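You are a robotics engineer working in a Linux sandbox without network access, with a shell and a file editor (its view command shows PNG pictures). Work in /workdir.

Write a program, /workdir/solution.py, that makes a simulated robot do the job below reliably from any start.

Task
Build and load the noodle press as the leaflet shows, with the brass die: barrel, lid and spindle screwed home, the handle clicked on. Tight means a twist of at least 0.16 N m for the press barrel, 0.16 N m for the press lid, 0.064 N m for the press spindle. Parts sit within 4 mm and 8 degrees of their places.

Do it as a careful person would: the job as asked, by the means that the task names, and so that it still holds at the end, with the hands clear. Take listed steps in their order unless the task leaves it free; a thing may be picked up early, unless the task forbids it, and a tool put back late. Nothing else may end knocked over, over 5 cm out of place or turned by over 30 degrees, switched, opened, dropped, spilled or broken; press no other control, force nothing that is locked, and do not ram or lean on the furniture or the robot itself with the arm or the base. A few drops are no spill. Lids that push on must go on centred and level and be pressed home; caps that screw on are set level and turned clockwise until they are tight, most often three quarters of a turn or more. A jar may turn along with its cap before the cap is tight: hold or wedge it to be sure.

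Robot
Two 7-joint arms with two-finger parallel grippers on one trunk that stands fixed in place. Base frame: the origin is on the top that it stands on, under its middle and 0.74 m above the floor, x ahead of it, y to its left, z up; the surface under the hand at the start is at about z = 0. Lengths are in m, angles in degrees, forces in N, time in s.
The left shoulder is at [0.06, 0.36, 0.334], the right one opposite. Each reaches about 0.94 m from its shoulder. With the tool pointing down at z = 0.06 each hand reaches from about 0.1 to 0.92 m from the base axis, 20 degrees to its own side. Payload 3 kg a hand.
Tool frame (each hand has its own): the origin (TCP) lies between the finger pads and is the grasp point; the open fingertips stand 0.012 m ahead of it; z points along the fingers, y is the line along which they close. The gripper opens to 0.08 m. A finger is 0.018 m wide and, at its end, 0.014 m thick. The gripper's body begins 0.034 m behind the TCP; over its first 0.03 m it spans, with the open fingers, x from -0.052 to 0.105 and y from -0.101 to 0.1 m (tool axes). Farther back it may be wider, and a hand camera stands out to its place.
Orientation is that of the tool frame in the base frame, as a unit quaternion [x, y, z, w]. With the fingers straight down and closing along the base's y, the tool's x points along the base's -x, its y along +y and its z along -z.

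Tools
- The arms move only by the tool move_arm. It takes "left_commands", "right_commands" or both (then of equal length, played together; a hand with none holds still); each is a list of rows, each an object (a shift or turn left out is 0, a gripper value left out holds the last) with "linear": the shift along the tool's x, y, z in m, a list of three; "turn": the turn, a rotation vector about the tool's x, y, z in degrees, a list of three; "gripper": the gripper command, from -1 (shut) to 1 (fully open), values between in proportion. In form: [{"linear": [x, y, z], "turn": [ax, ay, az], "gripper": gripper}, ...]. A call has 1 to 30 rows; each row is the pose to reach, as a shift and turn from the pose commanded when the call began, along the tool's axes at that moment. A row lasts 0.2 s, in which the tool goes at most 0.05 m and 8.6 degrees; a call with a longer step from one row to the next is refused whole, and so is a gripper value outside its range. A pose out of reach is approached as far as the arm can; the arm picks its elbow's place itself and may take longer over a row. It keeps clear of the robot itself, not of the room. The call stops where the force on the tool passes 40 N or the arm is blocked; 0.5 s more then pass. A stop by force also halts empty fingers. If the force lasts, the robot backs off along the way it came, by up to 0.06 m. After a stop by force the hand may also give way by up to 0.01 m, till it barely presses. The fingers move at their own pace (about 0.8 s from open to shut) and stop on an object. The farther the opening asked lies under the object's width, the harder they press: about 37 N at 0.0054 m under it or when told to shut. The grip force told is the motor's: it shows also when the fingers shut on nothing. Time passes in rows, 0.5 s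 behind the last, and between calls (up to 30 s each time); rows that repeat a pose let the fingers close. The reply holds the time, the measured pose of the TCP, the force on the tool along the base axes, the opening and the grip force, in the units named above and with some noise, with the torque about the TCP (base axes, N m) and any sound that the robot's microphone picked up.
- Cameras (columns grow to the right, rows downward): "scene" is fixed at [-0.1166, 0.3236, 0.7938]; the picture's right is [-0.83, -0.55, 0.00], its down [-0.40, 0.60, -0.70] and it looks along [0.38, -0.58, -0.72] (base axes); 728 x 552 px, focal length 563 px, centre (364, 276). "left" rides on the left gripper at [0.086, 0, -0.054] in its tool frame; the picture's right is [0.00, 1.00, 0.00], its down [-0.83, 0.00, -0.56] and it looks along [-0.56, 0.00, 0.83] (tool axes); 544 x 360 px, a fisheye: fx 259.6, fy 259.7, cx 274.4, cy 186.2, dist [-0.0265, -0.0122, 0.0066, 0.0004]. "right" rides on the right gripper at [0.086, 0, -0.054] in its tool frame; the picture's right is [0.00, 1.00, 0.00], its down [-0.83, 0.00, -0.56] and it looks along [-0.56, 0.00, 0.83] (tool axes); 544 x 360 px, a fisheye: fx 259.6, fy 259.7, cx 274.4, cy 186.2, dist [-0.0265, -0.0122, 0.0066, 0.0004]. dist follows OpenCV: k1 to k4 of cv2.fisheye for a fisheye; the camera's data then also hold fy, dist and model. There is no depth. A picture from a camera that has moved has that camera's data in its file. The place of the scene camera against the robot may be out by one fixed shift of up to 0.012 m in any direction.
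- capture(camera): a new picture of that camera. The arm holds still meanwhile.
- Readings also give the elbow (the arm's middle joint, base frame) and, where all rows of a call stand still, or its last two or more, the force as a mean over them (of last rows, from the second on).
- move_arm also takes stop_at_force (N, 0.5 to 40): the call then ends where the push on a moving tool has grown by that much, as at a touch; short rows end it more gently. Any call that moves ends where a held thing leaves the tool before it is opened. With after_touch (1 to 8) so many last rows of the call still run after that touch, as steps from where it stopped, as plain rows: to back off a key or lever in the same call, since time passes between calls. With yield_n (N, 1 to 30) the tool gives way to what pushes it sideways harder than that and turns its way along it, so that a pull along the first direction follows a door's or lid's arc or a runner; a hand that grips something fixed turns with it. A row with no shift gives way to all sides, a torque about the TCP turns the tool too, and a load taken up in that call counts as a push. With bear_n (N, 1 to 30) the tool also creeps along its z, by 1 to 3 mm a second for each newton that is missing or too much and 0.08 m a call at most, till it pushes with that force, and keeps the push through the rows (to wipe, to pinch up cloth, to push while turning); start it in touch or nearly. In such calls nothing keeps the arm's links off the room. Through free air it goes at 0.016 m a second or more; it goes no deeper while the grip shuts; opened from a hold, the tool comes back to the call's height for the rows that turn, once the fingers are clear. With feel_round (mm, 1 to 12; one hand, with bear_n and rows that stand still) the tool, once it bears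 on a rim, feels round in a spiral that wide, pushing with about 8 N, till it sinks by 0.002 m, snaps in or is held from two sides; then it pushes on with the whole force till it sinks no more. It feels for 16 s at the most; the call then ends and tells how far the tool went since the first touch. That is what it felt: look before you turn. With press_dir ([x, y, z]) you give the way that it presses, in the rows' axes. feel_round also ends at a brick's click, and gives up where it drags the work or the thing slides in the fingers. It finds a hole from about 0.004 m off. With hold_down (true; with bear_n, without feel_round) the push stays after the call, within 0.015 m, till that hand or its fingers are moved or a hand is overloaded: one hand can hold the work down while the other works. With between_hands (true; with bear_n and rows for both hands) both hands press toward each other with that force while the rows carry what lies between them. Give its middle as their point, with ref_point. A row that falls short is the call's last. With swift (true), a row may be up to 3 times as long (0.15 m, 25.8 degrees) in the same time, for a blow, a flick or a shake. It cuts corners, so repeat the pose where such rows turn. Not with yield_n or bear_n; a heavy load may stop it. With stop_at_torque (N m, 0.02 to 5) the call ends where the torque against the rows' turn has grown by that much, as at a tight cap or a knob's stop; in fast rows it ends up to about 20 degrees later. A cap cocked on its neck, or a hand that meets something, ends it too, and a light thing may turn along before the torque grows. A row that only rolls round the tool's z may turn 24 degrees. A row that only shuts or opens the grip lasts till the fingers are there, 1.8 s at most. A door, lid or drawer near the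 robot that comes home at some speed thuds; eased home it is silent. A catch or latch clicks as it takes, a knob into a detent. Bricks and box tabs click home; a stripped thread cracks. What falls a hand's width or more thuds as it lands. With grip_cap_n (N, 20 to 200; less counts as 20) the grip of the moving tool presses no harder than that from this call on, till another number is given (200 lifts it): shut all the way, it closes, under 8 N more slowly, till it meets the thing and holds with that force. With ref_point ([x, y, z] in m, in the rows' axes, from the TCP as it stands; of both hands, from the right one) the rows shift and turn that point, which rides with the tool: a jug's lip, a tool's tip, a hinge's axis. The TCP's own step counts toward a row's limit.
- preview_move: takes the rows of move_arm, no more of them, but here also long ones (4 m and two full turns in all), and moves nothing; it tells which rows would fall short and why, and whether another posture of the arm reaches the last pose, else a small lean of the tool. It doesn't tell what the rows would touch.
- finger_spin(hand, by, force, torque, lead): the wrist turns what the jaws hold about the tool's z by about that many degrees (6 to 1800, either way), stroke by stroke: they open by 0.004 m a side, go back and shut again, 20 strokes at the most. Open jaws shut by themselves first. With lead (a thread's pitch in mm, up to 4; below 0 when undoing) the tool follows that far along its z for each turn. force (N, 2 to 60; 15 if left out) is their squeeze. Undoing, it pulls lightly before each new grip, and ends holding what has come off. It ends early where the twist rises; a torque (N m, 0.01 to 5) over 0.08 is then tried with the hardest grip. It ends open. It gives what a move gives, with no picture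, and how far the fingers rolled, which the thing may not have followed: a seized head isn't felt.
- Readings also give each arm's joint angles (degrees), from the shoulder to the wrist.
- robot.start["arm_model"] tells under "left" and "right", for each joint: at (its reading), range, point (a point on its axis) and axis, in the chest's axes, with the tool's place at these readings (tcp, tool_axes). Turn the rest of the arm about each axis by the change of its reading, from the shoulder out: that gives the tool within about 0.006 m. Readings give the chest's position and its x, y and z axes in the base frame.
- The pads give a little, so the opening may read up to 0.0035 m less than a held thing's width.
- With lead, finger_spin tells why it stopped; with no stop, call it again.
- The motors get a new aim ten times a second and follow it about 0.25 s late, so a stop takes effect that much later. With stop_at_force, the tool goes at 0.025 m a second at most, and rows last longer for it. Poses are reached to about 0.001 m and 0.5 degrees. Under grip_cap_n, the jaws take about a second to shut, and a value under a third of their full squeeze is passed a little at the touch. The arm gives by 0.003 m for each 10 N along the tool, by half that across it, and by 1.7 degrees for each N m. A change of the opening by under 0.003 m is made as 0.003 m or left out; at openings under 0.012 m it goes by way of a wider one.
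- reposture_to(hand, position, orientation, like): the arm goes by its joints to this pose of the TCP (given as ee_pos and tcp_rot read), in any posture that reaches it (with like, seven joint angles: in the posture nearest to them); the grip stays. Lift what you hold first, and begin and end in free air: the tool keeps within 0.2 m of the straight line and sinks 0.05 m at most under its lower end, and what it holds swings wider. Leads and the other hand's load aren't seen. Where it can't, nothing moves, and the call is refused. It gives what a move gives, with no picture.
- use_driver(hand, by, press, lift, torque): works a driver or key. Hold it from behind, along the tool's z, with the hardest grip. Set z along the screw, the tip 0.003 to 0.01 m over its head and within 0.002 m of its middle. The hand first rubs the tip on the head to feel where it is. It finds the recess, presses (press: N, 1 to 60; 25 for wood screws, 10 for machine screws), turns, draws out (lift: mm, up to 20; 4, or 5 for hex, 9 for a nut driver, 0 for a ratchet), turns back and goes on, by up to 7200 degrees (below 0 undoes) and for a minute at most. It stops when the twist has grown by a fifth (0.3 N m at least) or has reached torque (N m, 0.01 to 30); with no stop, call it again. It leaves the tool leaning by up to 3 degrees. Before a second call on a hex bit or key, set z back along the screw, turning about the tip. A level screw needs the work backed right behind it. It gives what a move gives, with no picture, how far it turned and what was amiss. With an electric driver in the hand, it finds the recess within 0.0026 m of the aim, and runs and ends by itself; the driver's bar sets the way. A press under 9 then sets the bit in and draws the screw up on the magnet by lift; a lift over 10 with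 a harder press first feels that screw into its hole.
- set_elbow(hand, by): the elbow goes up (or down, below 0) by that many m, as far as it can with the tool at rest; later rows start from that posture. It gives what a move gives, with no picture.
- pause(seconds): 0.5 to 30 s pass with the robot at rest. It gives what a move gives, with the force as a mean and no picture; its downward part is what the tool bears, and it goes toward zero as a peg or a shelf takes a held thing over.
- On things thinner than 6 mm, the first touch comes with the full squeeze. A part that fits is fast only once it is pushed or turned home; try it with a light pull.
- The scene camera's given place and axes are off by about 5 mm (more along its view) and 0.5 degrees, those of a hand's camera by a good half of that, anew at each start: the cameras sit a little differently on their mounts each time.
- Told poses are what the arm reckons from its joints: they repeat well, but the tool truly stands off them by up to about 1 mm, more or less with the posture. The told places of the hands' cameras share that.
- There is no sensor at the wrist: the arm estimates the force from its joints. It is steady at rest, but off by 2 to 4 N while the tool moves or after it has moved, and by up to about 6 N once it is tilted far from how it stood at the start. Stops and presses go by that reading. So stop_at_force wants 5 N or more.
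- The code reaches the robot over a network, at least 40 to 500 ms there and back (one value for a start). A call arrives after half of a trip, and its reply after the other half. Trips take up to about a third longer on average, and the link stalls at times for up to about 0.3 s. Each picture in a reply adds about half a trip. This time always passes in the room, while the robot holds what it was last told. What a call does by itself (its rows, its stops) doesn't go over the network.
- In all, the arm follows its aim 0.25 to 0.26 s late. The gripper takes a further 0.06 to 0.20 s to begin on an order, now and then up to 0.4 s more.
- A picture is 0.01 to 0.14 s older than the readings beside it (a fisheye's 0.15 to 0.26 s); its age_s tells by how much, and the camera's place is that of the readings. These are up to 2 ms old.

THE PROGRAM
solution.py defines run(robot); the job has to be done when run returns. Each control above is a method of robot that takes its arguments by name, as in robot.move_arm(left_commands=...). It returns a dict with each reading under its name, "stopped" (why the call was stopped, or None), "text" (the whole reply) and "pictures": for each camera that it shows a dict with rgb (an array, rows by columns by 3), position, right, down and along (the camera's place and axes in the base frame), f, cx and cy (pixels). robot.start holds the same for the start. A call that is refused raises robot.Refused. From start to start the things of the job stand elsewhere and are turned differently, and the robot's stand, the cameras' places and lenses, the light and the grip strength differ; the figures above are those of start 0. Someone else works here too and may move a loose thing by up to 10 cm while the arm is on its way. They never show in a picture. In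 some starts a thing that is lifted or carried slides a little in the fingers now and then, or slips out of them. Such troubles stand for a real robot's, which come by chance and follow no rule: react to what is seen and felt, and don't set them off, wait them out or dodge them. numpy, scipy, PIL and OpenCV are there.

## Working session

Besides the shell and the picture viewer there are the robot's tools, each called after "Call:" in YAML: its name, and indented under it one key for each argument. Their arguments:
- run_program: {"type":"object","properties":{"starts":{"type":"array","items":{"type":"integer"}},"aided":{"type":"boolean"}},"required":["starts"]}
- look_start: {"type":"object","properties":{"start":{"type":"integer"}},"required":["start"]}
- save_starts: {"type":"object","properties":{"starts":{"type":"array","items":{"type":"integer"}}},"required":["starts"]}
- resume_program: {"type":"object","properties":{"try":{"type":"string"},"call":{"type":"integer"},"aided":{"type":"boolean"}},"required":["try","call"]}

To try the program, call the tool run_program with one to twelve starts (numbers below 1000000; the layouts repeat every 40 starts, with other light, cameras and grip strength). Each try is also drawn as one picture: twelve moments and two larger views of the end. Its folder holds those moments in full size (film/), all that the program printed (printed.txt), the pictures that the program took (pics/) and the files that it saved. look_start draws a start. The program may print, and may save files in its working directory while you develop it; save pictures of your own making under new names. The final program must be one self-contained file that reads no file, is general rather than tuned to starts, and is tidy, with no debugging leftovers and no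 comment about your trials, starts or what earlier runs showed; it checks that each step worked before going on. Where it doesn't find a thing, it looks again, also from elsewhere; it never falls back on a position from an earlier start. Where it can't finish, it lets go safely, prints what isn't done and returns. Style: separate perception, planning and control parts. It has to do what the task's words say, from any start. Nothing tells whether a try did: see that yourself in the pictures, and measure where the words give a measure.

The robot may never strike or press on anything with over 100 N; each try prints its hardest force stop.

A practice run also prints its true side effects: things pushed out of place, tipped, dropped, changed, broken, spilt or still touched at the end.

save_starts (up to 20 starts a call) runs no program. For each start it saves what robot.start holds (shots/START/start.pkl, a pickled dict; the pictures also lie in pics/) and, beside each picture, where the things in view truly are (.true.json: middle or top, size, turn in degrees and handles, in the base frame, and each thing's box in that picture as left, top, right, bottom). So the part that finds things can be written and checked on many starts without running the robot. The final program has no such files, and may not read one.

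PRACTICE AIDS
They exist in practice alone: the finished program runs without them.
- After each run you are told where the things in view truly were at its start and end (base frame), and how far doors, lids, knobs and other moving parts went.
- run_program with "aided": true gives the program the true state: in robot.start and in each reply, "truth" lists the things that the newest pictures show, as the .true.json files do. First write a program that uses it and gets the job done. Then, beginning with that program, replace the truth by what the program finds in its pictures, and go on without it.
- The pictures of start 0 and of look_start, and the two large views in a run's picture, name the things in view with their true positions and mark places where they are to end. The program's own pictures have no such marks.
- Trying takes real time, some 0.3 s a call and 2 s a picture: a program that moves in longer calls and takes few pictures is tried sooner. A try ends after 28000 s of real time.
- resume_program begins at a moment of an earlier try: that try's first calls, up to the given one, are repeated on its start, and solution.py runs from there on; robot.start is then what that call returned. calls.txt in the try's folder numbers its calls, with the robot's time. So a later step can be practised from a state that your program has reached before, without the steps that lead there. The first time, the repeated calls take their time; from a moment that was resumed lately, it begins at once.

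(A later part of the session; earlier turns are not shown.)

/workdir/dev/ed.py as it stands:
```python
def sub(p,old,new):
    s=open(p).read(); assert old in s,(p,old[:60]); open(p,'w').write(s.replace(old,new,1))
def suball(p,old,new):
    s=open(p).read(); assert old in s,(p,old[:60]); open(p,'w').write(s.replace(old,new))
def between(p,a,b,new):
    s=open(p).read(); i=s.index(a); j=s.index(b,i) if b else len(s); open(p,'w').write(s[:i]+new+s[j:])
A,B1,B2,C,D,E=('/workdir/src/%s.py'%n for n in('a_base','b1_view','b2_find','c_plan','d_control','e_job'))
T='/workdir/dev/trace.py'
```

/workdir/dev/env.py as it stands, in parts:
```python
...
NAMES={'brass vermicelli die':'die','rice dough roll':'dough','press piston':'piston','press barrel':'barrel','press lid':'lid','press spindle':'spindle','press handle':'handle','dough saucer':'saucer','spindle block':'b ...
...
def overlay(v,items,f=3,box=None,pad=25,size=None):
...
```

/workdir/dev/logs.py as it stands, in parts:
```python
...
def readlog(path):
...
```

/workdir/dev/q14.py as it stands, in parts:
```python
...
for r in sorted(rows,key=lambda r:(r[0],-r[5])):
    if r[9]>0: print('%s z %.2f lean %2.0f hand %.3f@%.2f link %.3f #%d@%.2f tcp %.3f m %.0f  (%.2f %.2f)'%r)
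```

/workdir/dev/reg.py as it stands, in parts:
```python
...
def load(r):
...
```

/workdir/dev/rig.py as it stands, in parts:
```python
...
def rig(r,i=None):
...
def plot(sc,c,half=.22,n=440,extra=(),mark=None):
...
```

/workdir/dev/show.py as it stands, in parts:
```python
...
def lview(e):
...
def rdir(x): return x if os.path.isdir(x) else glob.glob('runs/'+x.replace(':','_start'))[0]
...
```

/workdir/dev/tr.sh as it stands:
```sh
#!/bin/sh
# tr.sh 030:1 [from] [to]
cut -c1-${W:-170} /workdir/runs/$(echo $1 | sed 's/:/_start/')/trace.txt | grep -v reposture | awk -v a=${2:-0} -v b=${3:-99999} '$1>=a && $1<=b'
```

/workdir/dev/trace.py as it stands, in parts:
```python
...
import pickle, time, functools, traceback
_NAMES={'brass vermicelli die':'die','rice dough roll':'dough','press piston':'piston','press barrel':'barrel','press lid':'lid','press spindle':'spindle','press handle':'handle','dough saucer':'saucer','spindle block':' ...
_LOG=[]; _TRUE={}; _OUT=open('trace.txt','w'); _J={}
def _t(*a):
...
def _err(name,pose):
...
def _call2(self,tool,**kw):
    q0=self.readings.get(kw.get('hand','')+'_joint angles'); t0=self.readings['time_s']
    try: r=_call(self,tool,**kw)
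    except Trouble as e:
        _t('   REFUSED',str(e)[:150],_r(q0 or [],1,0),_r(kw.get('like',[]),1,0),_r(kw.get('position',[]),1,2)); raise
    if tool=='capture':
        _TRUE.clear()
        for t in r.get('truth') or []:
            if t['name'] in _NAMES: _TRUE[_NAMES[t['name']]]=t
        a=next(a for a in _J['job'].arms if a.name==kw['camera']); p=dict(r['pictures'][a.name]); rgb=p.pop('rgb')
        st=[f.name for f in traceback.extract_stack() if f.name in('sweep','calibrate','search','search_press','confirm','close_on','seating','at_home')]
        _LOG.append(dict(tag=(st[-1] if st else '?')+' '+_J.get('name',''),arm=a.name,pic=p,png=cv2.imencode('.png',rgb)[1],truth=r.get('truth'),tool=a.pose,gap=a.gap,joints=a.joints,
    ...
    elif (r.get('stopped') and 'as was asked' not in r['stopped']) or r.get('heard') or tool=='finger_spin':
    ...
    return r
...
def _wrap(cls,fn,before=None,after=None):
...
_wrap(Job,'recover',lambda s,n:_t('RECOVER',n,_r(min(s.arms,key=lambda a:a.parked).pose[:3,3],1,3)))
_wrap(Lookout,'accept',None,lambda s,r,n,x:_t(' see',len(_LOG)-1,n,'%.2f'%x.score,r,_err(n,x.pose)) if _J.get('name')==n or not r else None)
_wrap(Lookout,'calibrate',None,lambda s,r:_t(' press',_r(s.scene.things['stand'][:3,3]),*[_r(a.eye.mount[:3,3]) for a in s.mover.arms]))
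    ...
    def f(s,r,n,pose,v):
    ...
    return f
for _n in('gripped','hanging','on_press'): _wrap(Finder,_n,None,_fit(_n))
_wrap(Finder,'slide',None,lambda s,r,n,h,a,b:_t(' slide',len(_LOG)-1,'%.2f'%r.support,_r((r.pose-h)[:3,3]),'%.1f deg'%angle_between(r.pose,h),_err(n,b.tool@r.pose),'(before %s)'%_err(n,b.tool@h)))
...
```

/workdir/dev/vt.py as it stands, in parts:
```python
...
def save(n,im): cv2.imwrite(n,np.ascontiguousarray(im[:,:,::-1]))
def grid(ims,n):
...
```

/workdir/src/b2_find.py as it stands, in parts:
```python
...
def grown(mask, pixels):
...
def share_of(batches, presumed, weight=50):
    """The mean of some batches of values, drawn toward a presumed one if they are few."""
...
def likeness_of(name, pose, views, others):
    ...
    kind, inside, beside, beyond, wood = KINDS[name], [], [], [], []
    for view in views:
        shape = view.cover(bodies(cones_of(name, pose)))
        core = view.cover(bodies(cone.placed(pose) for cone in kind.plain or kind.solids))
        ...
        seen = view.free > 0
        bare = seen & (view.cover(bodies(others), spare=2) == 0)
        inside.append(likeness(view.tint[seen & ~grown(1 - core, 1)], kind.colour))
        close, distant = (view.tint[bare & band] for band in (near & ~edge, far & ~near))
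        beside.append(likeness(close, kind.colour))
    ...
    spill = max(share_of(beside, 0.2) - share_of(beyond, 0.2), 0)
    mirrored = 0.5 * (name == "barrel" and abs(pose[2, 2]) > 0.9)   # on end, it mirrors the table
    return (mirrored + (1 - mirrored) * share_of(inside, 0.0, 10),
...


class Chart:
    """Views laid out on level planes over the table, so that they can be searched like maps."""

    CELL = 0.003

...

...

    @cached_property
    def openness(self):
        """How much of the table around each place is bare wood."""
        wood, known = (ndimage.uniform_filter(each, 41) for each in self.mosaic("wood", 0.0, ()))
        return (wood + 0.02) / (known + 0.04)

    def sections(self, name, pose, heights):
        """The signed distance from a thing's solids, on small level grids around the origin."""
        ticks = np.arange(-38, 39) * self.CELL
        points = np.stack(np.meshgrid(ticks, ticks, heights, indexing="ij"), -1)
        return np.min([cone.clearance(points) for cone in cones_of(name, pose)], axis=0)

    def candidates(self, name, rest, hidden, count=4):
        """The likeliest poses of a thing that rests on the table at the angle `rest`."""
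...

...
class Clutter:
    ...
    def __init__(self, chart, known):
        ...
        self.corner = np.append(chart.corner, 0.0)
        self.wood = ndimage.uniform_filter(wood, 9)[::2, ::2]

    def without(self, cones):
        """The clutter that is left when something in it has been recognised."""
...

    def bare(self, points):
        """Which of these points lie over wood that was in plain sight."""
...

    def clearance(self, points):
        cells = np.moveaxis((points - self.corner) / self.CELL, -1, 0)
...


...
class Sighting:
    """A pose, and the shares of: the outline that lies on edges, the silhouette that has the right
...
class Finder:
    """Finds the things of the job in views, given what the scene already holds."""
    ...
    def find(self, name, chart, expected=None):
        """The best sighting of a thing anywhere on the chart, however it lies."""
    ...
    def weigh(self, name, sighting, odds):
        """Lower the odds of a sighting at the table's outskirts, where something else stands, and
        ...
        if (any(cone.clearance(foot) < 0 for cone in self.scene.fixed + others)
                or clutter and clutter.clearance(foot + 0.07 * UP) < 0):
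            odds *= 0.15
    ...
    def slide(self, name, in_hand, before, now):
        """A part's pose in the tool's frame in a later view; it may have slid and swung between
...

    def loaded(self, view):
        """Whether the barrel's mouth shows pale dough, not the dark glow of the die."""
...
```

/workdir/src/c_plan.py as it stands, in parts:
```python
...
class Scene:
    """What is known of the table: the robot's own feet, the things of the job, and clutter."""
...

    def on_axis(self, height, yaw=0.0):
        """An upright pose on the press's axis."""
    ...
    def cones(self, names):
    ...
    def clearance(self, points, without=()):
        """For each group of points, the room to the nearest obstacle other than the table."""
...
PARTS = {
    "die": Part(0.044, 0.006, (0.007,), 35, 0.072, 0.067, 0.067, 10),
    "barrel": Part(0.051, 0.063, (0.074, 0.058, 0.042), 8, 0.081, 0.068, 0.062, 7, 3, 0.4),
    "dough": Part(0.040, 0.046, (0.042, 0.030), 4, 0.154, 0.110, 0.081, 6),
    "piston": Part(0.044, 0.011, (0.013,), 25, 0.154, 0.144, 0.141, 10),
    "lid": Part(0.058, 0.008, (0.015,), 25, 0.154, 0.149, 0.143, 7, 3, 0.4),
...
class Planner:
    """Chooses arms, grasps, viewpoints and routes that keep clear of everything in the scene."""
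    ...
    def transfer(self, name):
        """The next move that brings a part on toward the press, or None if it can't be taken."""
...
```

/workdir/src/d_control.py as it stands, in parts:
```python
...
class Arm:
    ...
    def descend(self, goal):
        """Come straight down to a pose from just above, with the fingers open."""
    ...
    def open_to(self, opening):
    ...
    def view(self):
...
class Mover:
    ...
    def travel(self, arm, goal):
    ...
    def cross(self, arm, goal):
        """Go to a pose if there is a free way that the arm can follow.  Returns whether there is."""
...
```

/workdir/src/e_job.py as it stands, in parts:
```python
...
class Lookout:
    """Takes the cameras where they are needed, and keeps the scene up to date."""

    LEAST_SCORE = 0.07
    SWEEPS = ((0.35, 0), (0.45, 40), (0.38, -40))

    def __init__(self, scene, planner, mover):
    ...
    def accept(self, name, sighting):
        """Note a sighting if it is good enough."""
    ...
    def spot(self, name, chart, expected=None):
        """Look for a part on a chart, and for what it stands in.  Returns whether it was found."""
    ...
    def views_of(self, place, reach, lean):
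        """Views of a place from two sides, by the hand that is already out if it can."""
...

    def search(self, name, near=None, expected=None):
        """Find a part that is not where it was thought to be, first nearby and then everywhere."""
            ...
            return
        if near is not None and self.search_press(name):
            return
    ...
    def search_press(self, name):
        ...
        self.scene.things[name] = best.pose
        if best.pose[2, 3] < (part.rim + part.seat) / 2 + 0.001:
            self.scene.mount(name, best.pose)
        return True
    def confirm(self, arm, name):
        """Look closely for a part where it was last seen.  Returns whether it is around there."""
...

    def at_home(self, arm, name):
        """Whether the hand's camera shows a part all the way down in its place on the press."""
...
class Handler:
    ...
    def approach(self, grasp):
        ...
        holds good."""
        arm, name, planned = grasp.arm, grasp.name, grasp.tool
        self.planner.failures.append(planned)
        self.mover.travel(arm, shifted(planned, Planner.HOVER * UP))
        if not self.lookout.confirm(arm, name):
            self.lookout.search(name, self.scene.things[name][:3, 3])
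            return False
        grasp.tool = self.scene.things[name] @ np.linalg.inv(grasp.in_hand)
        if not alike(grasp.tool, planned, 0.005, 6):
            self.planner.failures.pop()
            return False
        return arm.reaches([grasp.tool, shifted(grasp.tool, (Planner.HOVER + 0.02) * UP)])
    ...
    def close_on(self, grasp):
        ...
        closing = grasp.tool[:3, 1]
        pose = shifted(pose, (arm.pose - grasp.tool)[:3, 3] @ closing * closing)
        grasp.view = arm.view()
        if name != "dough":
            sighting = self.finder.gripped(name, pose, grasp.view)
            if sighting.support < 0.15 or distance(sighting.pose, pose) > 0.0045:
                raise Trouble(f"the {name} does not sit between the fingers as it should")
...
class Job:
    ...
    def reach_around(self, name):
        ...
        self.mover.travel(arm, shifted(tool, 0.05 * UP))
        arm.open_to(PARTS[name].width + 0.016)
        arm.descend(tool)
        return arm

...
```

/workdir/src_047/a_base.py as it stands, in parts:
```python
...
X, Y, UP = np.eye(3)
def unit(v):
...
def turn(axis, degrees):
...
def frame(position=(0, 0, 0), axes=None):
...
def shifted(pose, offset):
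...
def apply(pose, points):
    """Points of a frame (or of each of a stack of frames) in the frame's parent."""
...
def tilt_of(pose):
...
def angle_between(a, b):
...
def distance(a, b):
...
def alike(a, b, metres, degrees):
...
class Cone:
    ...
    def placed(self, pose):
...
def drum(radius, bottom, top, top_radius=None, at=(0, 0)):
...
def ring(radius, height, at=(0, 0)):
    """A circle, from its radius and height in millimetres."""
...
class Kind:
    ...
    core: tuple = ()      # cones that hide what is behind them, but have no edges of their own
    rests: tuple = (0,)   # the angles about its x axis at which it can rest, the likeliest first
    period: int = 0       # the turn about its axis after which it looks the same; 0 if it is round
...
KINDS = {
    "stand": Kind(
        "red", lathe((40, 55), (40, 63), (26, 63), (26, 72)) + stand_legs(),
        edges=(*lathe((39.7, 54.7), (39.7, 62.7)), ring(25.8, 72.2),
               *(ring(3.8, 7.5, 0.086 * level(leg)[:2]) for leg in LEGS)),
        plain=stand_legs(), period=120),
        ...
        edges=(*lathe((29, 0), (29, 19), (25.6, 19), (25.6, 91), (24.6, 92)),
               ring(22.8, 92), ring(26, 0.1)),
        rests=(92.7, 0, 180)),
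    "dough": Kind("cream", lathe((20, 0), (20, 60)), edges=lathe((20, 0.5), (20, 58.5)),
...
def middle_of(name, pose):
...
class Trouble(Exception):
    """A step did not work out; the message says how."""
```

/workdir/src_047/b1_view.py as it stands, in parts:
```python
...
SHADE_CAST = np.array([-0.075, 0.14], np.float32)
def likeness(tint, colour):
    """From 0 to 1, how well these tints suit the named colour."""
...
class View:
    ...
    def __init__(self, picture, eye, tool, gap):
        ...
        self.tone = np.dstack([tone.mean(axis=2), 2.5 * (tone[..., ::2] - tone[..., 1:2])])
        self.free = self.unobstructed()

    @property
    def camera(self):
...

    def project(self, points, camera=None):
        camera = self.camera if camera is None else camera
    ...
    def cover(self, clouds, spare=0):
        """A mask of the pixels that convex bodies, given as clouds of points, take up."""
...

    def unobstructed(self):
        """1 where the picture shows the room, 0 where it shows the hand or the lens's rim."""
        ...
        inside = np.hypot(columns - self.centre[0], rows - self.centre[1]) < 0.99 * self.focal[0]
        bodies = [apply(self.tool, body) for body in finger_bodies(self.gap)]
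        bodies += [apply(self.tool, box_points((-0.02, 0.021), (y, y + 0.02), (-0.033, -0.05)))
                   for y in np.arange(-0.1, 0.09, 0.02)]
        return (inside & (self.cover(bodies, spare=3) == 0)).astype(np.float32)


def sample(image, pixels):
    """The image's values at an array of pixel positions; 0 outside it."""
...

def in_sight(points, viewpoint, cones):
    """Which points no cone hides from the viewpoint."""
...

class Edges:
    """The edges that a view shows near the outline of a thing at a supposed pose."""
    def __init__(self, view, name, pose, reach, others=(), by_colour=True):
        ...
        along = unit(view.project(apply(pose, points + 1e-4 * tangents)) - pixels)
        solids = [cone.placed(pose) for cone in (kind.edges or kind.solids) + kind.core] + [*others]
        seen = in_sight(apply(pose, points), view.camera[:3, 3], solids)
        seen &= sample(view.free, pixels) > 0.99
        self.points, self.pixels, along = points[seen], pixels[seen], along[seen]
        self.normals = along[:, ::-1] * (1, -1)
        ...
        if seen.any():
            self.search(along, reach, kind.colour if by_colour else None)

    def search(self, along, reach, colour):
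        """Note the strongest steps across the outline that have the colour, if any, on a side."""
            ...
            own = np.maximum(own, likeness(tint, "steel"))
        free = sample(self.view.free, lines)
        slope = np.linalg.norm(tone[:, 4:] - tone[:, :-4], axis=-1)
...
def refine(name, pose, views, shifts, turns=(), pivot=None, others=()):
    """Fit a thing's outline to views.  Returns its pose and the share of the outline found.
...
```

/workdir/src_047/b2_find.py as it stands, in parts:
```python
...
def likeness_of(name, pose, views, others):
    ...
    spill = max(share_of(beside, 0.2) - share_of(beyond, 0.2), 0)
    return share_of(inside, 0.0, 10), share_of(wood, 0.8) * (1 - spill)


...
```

```bash
cd /workdir && cat > /tmp/e.py <<'E'
exec(open('/workdir/dev/ed.py').read())
sub(A,'''    rests: tuple = (0,) ''','''    hollow: Cone = None   # the space inside it that can be looked into
    rests: tuple = (0,) ''')
sub(A,'''               ring(22.8, 92), ring(26, 0.1)),
        rests=(92.7, 0, 180)),''','''               ring(22.8, 92), ring(20.3, 20), ring(26, 0.1)),
        hollow=drum(0.0228, 0.019, 0.1), rests=(92.7, 0, 180)),''')
between(B1,'def in_sight(','class Edges','''def in_sight(points, viewpoint, cones, hollow=None):
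    """Which points no cone hides from the viewpoint; a hollow is cut out of the cones."""
    reach = np.array([0.3, 1, 2, 3.5, 5, 7, 10, 14, 19, 25, 32, 40, 50, 62, 70, 76, 92]) / 1000
    rays = points[:, None] + reach[:, None] * unit(viewpoint - points)[:, None]
    room = np.min([cone.clearance(rays) for cone in cones], axis=0)
    if hollow:
        room = np.maximum(room, -hollow.clearance(rays))
    return room.min(axis=1) > -0.0002


''')
between(B1,'        solids = [cone.placed(pose) for cone in (kind.edges','        self.points, self.pixels','''        seen = in_sight(points, viewpoint, (kind.edges or kind.solids) + kind.core, kind.hollow)
        if others:
            seen &= in_sight(apply(pose, points), view.camera[:3, 3], others)
        seen &= sample(view.free, pixels) > 0.99
''')
E
python3 /tmp/e.py; cat > /tmp/a.py <<'E'
import sys; sys.path.insert(0,'/workdir/dev')
from rig import *
from show import lview,rdir
ims=[]
for r,i in(('048:53',27),('046:17',24),('045:13',24),('048:57',24)):
    L=readlog(rdir(r)); h=L[i]['in_hand']
    for j in(i-1,i): v=lview(L[j]); ims.append(overlay(v,[('barrel',v.tool@h)],2.5,size=440))
save('v/a.png',grid(ims,4))
E
python3 /tmp/a.py
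```

```text
(no output)
```

View /workdir/v/a.png

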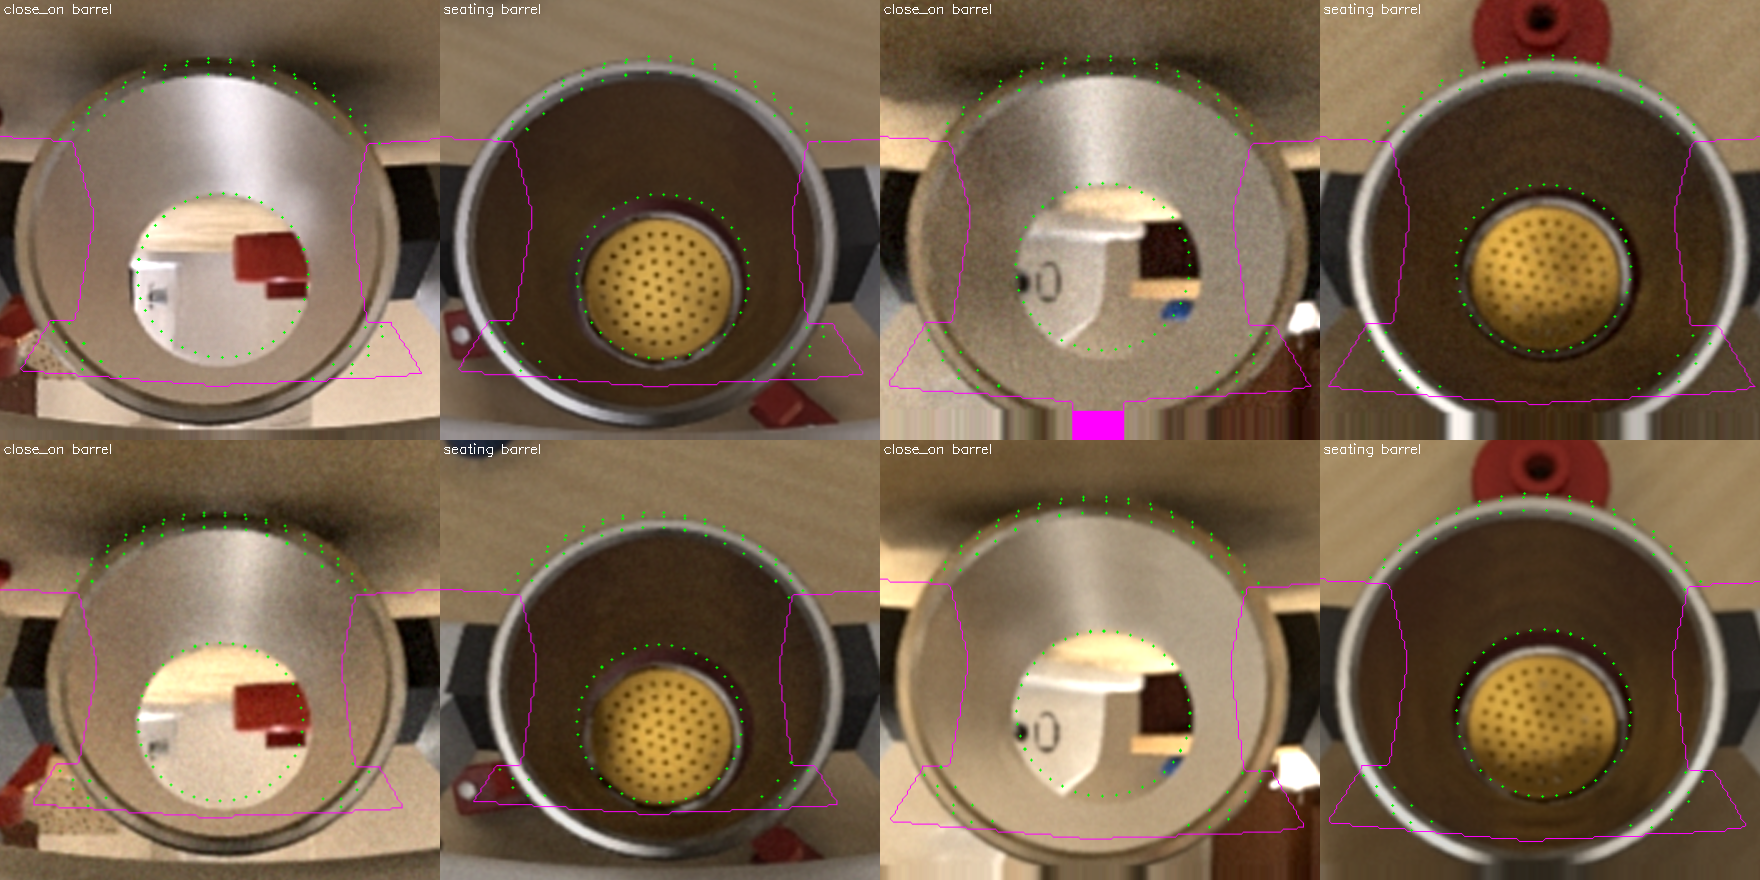

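```bash
cd /workdir && cat > dev/r11.py <<'E'
"""r11.py part nparts names : replays slide() on logged seatings"""
from rig import *
from show import lview
out=[]
runs=[r for r in sorted(glob.glob('runs/03[02]_start*')+glob.glob('runs/04[1-9]_start*')+glob.glob('runs/05*_start*')) if os.path.exists(r+'/log.pkl')]
names=sys.argv[3].split(',')
for r in runs[int(sys.argv[1])::int(sys.argv[2])]:
    L=pickle.load(open(r+'/log.pkl','rb'))
    def V(e):
        e['pic']['rgb']=cv2.imdecode(e['png'],1); return lview(e)
    for i,e in enumerate(L):
        tag,_,n=e['tag'].partition(' ')
        if tag=='close_on': b=e
        if tag=='seating' and n in names and e.get('in_hand') is not None and e['truth']:
            t=[t for t in e['truth'] if NAMES.get(t['name'])==n]
            if not t: continue
            t=t[0]; sc=Scene([(.06,.36,0),(.06,-.36,0)]); sc.things=e['things']; h=e['in_hand']
            s=Finder(sc).slide(n,h,V(b),V(e)); p=e['tool']@s.pose; p0=e['tool']@h
            print('%-12s %3d %-7s lean %2.0f sup %.2f'%(r[5:],i,n,180-tilt_of(e['tool']),s.support),'d',np.round(1000*(s.pose-h)[[0,2],3],1),'%.1f'%angle_between(s.pose,h),
              'E %.1f %.1f'%tuple(1000*np.linalg.norm(middle_of(n,x)-t['centre']) for x in(p,p0)),'T %.1f %.1f'%tuple(abs(tilt_of(x)-t['tilt']) for x in(p,p0)))
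E
cat > dev/r11.sh <<'E'
#!/bin/sh
cd /workdir; export OMP_NUM_THREADS=1 OPENBLAS_NUM_THREADS=1
python3 dev/r11.py 0 2 $1 > /tmp/r11_0 & python3 dev/r11.py 1 2 $1 > /tmp/r11_1; wait; cat /tmp/r11_0 /tmp/r11_1 | sort > $2
awk '{n[$3]++; e[$3]+=$(NF-4)^2; e0[$3]+=$(NF-3)^2; t[$3]+=$(NF-1)^2; t0[$3]+=$NF^2; s[$3]+=$7} END{for(k in n) printf "%s n=%d sup %.2f E %.2f (%.2f) T %.2f (%.2f)\n",k,n[k],s[k]/n[k],sqrt(e[k]/n[k]),sqrt(e0[k]/n[k]),sqrt(t[k]/n[k]),sqrt(t0[k]/n[k])}' $2
E
chmod +x dev/r11.sh; grep -n imdecode dev/logs.py
echo ring; sed -i 's/ring(20.3, 20)/ring(20.8, 20)/' src/a_base.py; time dev/r11.sh barrel /tmp/s_ring
echo none; sed -i 's/ring(20.8, 20), //' src/a_base.py;  dev/r11.sh barrel,die,dough,piston,lid,spindle,handle /tmp/s_none
cat > /tmp/e.py <<'E'
exec(open('/workdir/dev/ed.py').read())
sub(B1,'''        self.free = self.unobstructed()
''','''        rows, columns = np.indices(self.light.shape)
        self.field = np.float32(np.hypot(columns - self.centre[0], rows - self.centre[1])
                                < 0.99 * self.focal[0])
        self.free = self.field * (1 - self.hand_mask())
''')
between(B1,'    def unobstructed(self):','        bodies = [apply(self.tool, body)','''    def hand_mask(self):
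''')
sub(B1,'''        return (inside & (self.cover(bodies, spare=3) == 0)).astype(np.float32)
''','''        return self.cover(bodies, spare=3)

    def visible(self, points, pixels):
        """For each point, which of a row of pixels show it or its surroundings, not the hand."""
        local = apply(np.linalg.inv(self.tool), points)
        in_front = (local[:, :1] > 0.012) & (local[:, 2:] > -0.03)
        return np.where(in_front, sample(self.field, pixels), sample(self.free, pixels))
''')
sub(B1,'''        seen &= sample(view.free, pixels) > 0.99
''','''        seen &= view.visible(apply(pose, points), pixels[:, None])[:, 0] > 0.99
''')
sub(B1,'self.search(along, reach, kind.colour if by_colour else None)','self.search(pose, along, reach, kind.colour if by_colour else None)')
sub(B1,'def search(self, along, reach, colour):','def search(self, pose, along, reach, colour):')
sub(B1,'free = sample(self.view.free, lines)','free = self.view.visible(apply(pose, self.points), lines)')
E
python3 /tmp/e.py; echo depth; dev/r11.sh barrel,die,dough,piston,lid,spindle,handle /tmp/s_depth
echo both; sed -i 's/ring(22.8, 92), /ring(22.8, 92), ring(20.8, 20), /' src/a_base.py;  dev/r11.sh barrel /tmp/s_both
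```

```text
7:        if 'png' in e: e['pic']['rgb']=cv2.imdecode(e.pop('png'),1)
ring
barrel n=60 sup 0.50 E 2.49 (2.61) T 0.92 (1.78)
none
spindle n=38 sup 0.49 E 2.12 (1.89) T 0.78 (0.83)
barrel n=60 sup 0.53 E 2.63 (2.61) T 1.22 (1.78)
lid n=54 sup 0.60 E 1.57 (1.43) T 0.77 (0.28)
dough n=39 sup 0.36 E 1.29 (1.44) T 0.54 (1.15)
die n=47 sup 0.57 E 1.80 (1.57) T 37.09 (37.11)
piston n=53 sup 0.68 E 1.42 (1.41) T 40.42 (40.42)
handle n=45 sup 0.46 E 2.20 (2.40) T 0.83 (0.36)
depth
spindle n=38 sup 0.49 E 2.11 (1.89) T 0.79 (0.83)
barrel n=60 sup 0.53 E 2.52 (2.61) T 0.91 (1.78)
lid n=54 sup 0.60 E 1.56 (1.43) T 0.66 (0.28)
dough n=39 sup 0.36 E 1.30 (1.44) T 0.53 (1.15)
die n=47 sup 0.57 E 1.82 (1.57) T 37.09 (37.11)
piston n=53 sup 0.68 E 1.41 (1.41) T 40.41 (40.42)
handle n=45 sup 0.46 E 2.20 (2.40) T 0.83 (0.36)
both
barrel n=60 sup 0.50 E 2.46 (2.61) T 0.78 (1.78)
real	0m4.474s
user	0m5.977s
sys	0m0.987s
```

```bash
cd /workdir && for f in none depth both; do echo $f; grep barrel /tmp/s_$f | awk '$(NF-1)>1.4 || $(NF-4)>3.5'; done; W=200 dev/tr.sh 047:58 | sed -n '/FIT barrel/,/FIT dough/p' | grep -E "feel|round|slide" | head
```

```text
none
030_start3    25 barrel  lean  0 sup 0.57 d [0. 0.] 0.1 E 4.1 4.1 T 0.5 0.3
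032_start7    27 barrel  lean 78 sup 0.14 d [-0.5  8.2] 6.5 E 3.2 6.0 T 5.4 11.9
032_start9    25 barrel  lean 78 sup 0.74 d [-0.2 -0.1] 0.2 E 4.2 4.1 T 0.5 0.5
041_start2    24 barrel  lean 63 sup 0.47 d [-0.  -0.1] 0.2 E 3.8 3.7 T 0.6 0.7
041_start8    24 barrel  lean 78 sup 0.41 d [ 0.3 -0. ] 0.3 E 3.3 3.7 T 2.7 2.9
045_start13   24 barrel  lean 63 sup 0.70 d [0.4 4.4] 2.5 E 2.8 1.0 T 2.7 0.3
045_start16   24 barrel  lean 15 sup 0.62 d [0. 0.] 0.1 E 3.6 3.7 T 0.3 0.4
045_start16   34 barrel  lean 15 sup 0.69 d [-0.  0.] 0.0 E 3.9 3.9 T 0.3 0.3
045_start16   49 barrel  lean 15 sup 0.67 d [-0.  0.] 0.0 E 3.7 3.7 T 0.3 0.3
045_start16   54 barrel  lean 15 sup 0.67 d [-0. -0.] 0.0 E 3.6 3.6 T 0.2 0.2
046_start17   24 barrel  lean 62 sup 0.70 d [4.  8.6] 6.4 E 5.7 1.5 T 5.2 0.7
046_start5    24 barrel  lean 63 sup 0.17 d [-0.4  0.4] 1.8 E 3.6 3.0 T 1.7 0.2
047_start45   33 barrel  lean 77 sup 0.57 d [0.2 0.5] 0.6 E 3.7 3.8 T 0.6 0.8
048_start43   24 barrel  lean 15 sup 0.63 d [ 0.  -0.1] 0.0 E 3.7 3.7 T 0.3 0.3
048_start53   27 barrel  lean 62 sup 0.74 d [1.5 4.7] 3.2 E 3.0 0.9 T 1.8 0.4
depth
030_start3    25 barrel  lean  0 sup 0.52 d [0. 0.] 0.1 E 4.1 4.1 T 0.4 0.3
032_start7    27 barrel  lean 78 sup 0.12 d [-2.7 10.5] 8.1 E 1.8 6.0 T 3.9 11.9
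032_start9    25 barrel  lean 78 sup 0.73 d [-0.1 -0.1] 0.2 E 4.2 4.1 T 0.5 0.5
041_start2    24 barrel  lean 63 sup 0.49 d [ 0.  -0.1] 0.1 E 3.8 3.7 T 0.7 0.7
041_start8    24 barrel  lean 78 sup 0.39 d [ 0.3 -0.2] 0.2 E 3.3 3.7 T 2.7 2.9
045_start16   24 barrel  lean 15 sup 0.63 d [ 0. -0.] 0.1 E 3.6 3.7 T 0.3 0.4
045_start16   34 barrel  lean 15 sup 0.69 d [-0.  0.] 0.0 E 3.9 3.9 T 0.3 0.3
045_start16   49 barrel  lean 15 sup 0.67 d [-0.  0.] 0.0 E 3.8 3.7 T 0.3 0.3
045_start16   54 barrel  lean 15 sup 0.66 d [ 0. -0.] 0.0 E 3.6 3.6 T 0.2 0.2
046_start17   24 barrel  lean 62 sup 0.68 d [2.5 6.4] 4.7 E 4.6 1.5 T 3.5 0.7
046_start5    24 barrel  lean 63 sup 0.17 d [-0.3  0.5] 1.6 E 3.4 3.0 T 1.5 0.2
047_start45   33 barrel  lean 77 sup 0.57 d [0.1 0.5] 0.4 E 3.9 3.8 T 0.7 0.8
048_start43   24 barrel  lean 15 sup 0.63 d [-0.  -0.1] 0.0 E 3.7 3.7 T 0.3 0.3
both
030_start3    25 barrel  lean  0 sup 0.52 d [0. 0.] 0.1 E 4.1 4.1 T 0.4 0.3
032_start7    27 barrel  lean 78 sup 0.12 d [-2.7 10.5] 8.1 E 1.8 6.0 T 3.9 11.9
032_start9    25 barrel  lean 78 sup 0.66 d [-0.1 -0.2] 0.2 E 4.2 4.1 T 0.5 0.5
041_start2    24 barrel  lean 63 sup 0.43 d [-0.  -0.1] 0.1 E 3.8 3.7 T 0.6 0.7
041_start8    24 barrel  lean 78 sup 0.45 d [ 0.3 -0. ] 0.3 E 3.3 3.7 T 2.6 2.9
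045_start16   24 barrel  lean 15 sup 0.60 d [ 0. -0.] 0.1 E 3.6 3.7 T 0.3 0.4
045_start16   34 barrel  lean 15 sup 0.66 d [-0. -0.] 0.0 E 3.9 3.9 T 0.3 0.3
045_start16   49 barrel  lean 15 sup 0.64 d [-0.  0.] 0.0 E 3.7 3.7 T 0.3 0.3
045_start16   54 barrel  lean 15 sup 0.63 d [-0.  -0.1] 0.0 E 3.6 3.6 T 0.2 0.2
047_start45   33 barrel  lean 77 sup 0.54 d [0.1 0.5] 0.4 E 3.9 3.8 T 0.7 0.8
048_start43   24 barrel  lean 15 sup 0.59 d [-0. -0.] 0.0 E 3.7 3.7 T 0.3 0.3
 475.3  slide 41 0.64 [0.0, -0.0, -0.1] 0.1 deg err [-1.2, 0.4, 0.3] tilt 93/93 (before err [-1.2, 0.4, 0.3] tilt 93/93)
 480.9   feel False to 0.0261 at [512.3, -279.7, 27.1] part z 0.0299 [-1.3, -0.6, -0.6]
 537.7  slide 46 0.65 [0.1, 0.0, 0.3] 0.3 deg err [0.3, -1.1, 1.3] tilt 0/0 (before err [0.5, -1.4, 1.6] tilt 0/0)
 544.7   feel True to 0.1357 at [310.6, 139.4, 143.7] part z 0.0700 [-1.4, 0.0, -1.9]
```

```bash
cd /workdir && cat > /tmp/e.py <<'E'
exec(open('/workdir/dev/ed.py').read())
between(B1,'''    @cached_property
    def tint(self):''','    def project(','''    @cached_property
    def shine(self):
        """Log brightness, measured from that of the table's wood."""
        wood = (np.linalg.norm(self.chroma - self.eye.wood, axis=2) < 0.05) & (self.free > 0)
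        return self.light - np.median(self.light[wood] if wood.any() else self.light)

    @cached_property
    def tint(self):
        """Log red/green and log blue/green, measured from the table's wood to take out the
        camera's colour cast, and without the warm cast that things have in the shade."""
        return self.chroma - self.eye.wood - np.clip(self.shine, -0.4, 0.4)[..., None] * SHADE_CAST

''')
sub(B2,'''        inside.append(likeness(view.tint[seen & ~grown(1 - core, 1)], kind.colour))
''','''        within = seen & ~grown(1 - core, 1)
        dark = np.clip(-4 * view.shine[within] - 0.4, 0, 1)
        inside.append(np.maximum(likeness(view.tint[within], kind.colour), mirrors * dark))
''')
sub(B2,'''    for view in views:
        shape = view.cover''','''    mirrors = name == "barrel" and abs(pose[2, 2]) > 0.9   # on end, it shows the table, darkened
    for view in views:
        shape = view.cover''')
between(B2,'    mirrored = 0.5','\n\nclass Chart','''    return share_of(inside, 0.0, 10), share_of(wood, 0.8) * (1 - spill)
''')
sub(B2,'''        self.wood = ndimage.uniform_filter(wood, 9)[::2, ::2]
''','''        self.wood = ndimage.uniform_filter(wood, 9)[::2, ::2]
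        self.widths = widths * footprint
''')
between(B2,'    def bare(self, points):','    def clearance(self, points):','''    def under(self, points, layer):
        return ndimage.map_coordinates(layer, ((points - self.corner) / self.CELL)[:, :2].T, order=0)

    def bare(self, points):
        """Which of these points lie over wood that was in plain sight."""
        return self.under(points, self.wood) > 0.7

    def bulky(self, points):
        """Which of these points lie in something far bigger than any part."""
        return self.under(points, self.widths) > 0.13

''')
sub(B2,'or clutter and clutter.clearance(foot + 0.07 * UP) < 0):','or clutter and clutter.bulky(foot)):')
sub(B2,'''    def loaded(self, view):''','''    def leaning(self, name, view):
        """Fit the tilt of a tall part whose foot sits on the press."""
        below = self.scene.cones(other for other in self.scene.press if other != name)
        return Sighting(*refine(name, self.scene.things[name], [view], [0.004 * UP], [8 * X, 8 * Y],
                                others=below))

    def loaded(self, view):''')
sub(C,'''    def on_axis(self, height, yaw=0.0):''','''    def without(self, name):
        scene = copy(self)
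        scene.things = {other: pose for other, pose in self.things.items() if other != name}
        return scene

    def on_axis(self, height, yaw=0.0):''')
between(E,'    def search(self, name, near=None','        if near is not None and self.search_press','''    def review(self, chart, near, sought):
        """Look again for the loose things around a place; the sought part may have pushed them."""
        for name in KINDS:
            pose = self.scene.things.get(name)
            if name in (sought, *self.scene.press) or pose is None:
                continue
            if np.linalg.norm((middle_of(name, pose) - near)[:2]) < 0.17:
                sighting = Finder(self.scene.without(sought)).find(name, chart, pose)
                if sighting.score > KINDS[name].lookalike:
                    self.accept(name, sighting)

    def search(self, name, near=None, expected=None):
        """Find a part that is not where it was thought to be, first nearby and then everywhere."""
        views = [] if near is None else self.views_of((*near[:2], 0.0), 0.35, -20)
        if views:
            chart = Chart(views, near, (0.2, 0.2))
            self.review(chart, near, name)
            if self.spot(name, chart, expected):
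                return
''')
sub(E,'''        if best.pose[2, 3] < (part.rim + part.seat) / 2 + 0.001:
''','''        if (best.pose[2, 3] < (part.rim + part.seat) / 2 + 0.001
                and (name != "barrel" or tilt_of(best.pose) < self.MOST_LEAN)):
''')
sub(E,'''    LEAST_SCORE = 0.07
''','''    LEAST_SCORE = 0.07
    MOST_LEAN = 3.0
''')
sub(E,'''    def at_home(self, arm, name):''','''    def askew(self, arm, name):
        """Whether the hand's camera shows a tall part leaning where it has been set on the press."""
        sighting = self.finder.leaning(name, arm.view())
        return sighting.support < 0.2 or tilt_of(sighting.pose) > self.MOST_LEAN

    def at_home(self, arm, name):''')
between(E,'''        arm, name, planned = grasp.arm''','''        if not alike(grasp.tool, planned''','''        arm, name, planned = grasp.arm, grasp.name, grasp.tool
        before = self.scene.things[name]
        self.planner.failures.append(planned)
        self.mover.travel(arm, shifted(planned, Planner.HOVER * UP))
        seen, now = self.lookout.confirm(arm, name), self.scene.things[name]
        if not seen or distance(now, before) > 0.015:
            self.lookout.search(name, middle_of(name, now), now if seen else None)
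            return False
        grasp.tool = now @ np.linalg.inv(grasp.in_hand)
''')
sub(E,'''        pose = shifted(pose, (arm.pose - grasp.tool)[:3, 3] @ closing * closing)
''','''        pose = shifted(pose, (arm.pose - grasp.tool)[:3, 3] @ closing * closing)
        tcp, square = arm.pose[:3, 3], unit(np.cross(closing, pose[:3, 2]))
        if pose[2, 2] > 0.9:   # the flat pads straighten a part that leans toward one of them
            pose = frame(tcp, turn(square, np.degrees(closing @ pose[:3, 2]))) @ frame(-tcp) @ pose
''')
sub(E,'''        arm.open_to(PARTS[name].width + 0.016)
        arm.descend(tool)
''','''        if name == "barrel" and self.lookout.askew(arm, name):
            raise Trouble("the barrel stands askew on the stand")
        arm.open_to(PARTS[name].width + 0.028)
        arm.descend(tool)
''')
sub(T,"for _n in('gripped','hanging','on_press')","_wrap(Finder,'leaning',None,lambda s,r,n,v:_t(' leaning',len(_LOG)-1,'%.2f'%r.support,'%.1f deg'%tilt_of(r.pose),_err(n,r.pose)))\nfor _n in('gripped','hanging','on_press')")
sub(T,"if _J.get('name')==n or not r else None","if _J.get('name') or not r else None")
sub(T,"'seating','at_home'","'seating','at_home','askew'")
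E
python3 /tmp/e.py; rm -f /tmp/rig_*.pkl; cat > /tmp/a.py <<'E'
import sys; sys.path.insert(0,'/workdir/dev')
from rig import *
from show import lview
# sign check of the straightening
closing=Y; pose=frame((0,0,0),turn(X,-5)); sq=unit(np.cross(closing,pose[:3,2])); print((turn(sq,np.degrees(closing@pose[:3,2]))@pose[:3,:3])[:,2])
L=readlog('runs/047_start41')
for idx in((28,29),(30,31),(32,),(33,34),(35,)):
    sc,pl=rig('047:41',28); vs=[lview(L[i]) for i in idx]
    F=Finder(sc); t=[t for t in L[idx[0]]['truth'] if t['name']=='press barrel'][0]
    s=F.find('barrel',Chart(vs,t['centre'],(.2,.2))); print(idx,'%.2f %.2f'%(s.score,s.fill),middle_of('barrel',s.pose)-t['centre'],tilt_of(s.pose))
L=readlog('runs/048_start4'); ims=[]
def tr(idx,n):
    for i in idx:
        for t in L[i]['truth']:
            if NAMES.get(t['name'])==n: return np.array(t['centre'])
    return np.zeros(3)
for idx in((23,24),(25,26),(27,28),(42,43),(58,59),(63,64),(69,70)):
    sc,pl=rig('048:4',idx[0]); vs=[lview(L[i]) for i in idx]; lo=Lookout(sc,pl,None); near=middle_of('barrel',sc.things['barrel']); ch=Chart(vs,near,(.2,.2))
    t0=time.time(); lo.review(ch,near,'barrel'); s=lo.finder.find('barrel',ch); lo.accept('barrel',s)
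    print(idx,'%.1fs %.2f'%(time.time()-t0,s.score),*['%s %.0f'%(n,1000*np.linalg.norm(middle_of(n,sc.things[n])-tr(idx,n))) for n in('barrel','block','spindle','lid','piston')],end=' ')
    t=pl.transfer('barrel'); print(t and (t.grasp.arm.name,t.rest is None,round(t.grasp.cost,1)))
    ims.append(plot(sc,(.33,-.08),.16,400,mark='barrel'))
sc,pl=rig('048:4',46); del sc.things['barrel']; F=Finder(sc); f=F.settle
def g(*a,**k):
    s=f(*a,**k); print('   ',np.round(middle_of('barrel',s.pose),2),round(tilt_of(s.pose)),'%.2f %.2f %.2f -> %.2f'%(s.support,s.fill,s.free,F.weigh('barrel',s,1).score)); return s
F.settle=g; F.find('barrel',Chart([lview(L[i]) for i in range(46,54)]))
save('v/a.png',grid(ims,4))
E
python3 /tmp/a.py
```

```text
[0.     0.0001 1.    ]
(28, 29) 0.36 0.99 [0.0012 0.0006 0.    ] 0.0
(30, 31) 0.34 0.97 [0.0027 0.0028 0.    ] 0.0
(32,) 0.17 0.87 [0.0028 0.0009 0.    ] 0.0
(33, 34) 0.39 0.96 [0.0021 0.0005 0.    ] 0.0
(35,) 0.36 0.95 [0.0015 0.0009 0.    ] 0.0
(23, 24) 2.7s 0.34 barrel 2 block 2 spindle 1 lid 2 piston 0 None
(25, 26) 2.7s 0.21 barrel 12 block 2 spindle 1 lid 2 piston 1 None
(27, 28) 2.7s 0.21 barrel 11 block 1 spindle 1 lid 2 piston 1 None
(42, 43) 2.9s 0.15 barrel 34 block 1 spindle 2 lid 2 piston 1 None
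(58, 59) 1.5s 0.09 barrel 61 block 317 spindle 48 lid 2 piston 1 ('left', False, np.float64(3.0))
(63, 64) 2.1s 0.32 barrel 2 block 2 spindle 2 lid 2 piston 1 ('right', True, np.float64(3.0))
(69, 70) 2.3s 0.40 barrel 2 block 2 spindle 153 lid 2 piston 1 None
    [0.61 0.75 0.03] 93 0.31 0.85 0.57 -> 0.03
    [0.6  0.75 0.03] 93 0.33 0.86 0.58 -> 0.01
    [0.69 0.75 0.03] 93 0.32 0.98 0.50 -> 0.00
    [0.7  0.75 0.03] 93 0.35 0.96 0.52 -> 0.01
    [ 0.04 -0.    0.03] 93 0.30 0.73 0.72 -> 0.02
    [ 0.04 -0.    0.03] 93 0.28 0.73 0.70 -> 0.02
    [0.66 0.75 0.03] 93 0.30 0.99 0.40 -> 0.00
    [0.66 0.75 0.03] 93 0.33 0.99 0.43 -> 0.00
    [0.25 0.22 0.05] 0 0.24 0.59 0.98 -> 0.13
    [0.6  0.75 0.05] 0 0.38 0.98 0.44 -> 0.03
    [0.4  0.48 0.05] 0 0.21 0.55 0.94 -> 0.02
    [0.71 0.74 0.05] 0 0.28 0.96 0.54 -> 0.00
    [0.56 0.72 0.05] 180 0.27 0.59 0.54 -> 0.02
    [ 0.72 -0.58  0.05] 180 0.13 0.44 0.88 -> 0.02
    [0.09 0.   0.05] 180 0.19 0.55 0.68 -> 0.05
    [ 0.72 -0.61  0.05] 180 0.13 0.53 0.67 -> 0.01
    [0.25 0.22 0.05] 0 0.25 0.63 0.98 -> 0.15
    [0.25 0.22 0.05] 180 0.19 0.51 0.89 -> 0.08
```

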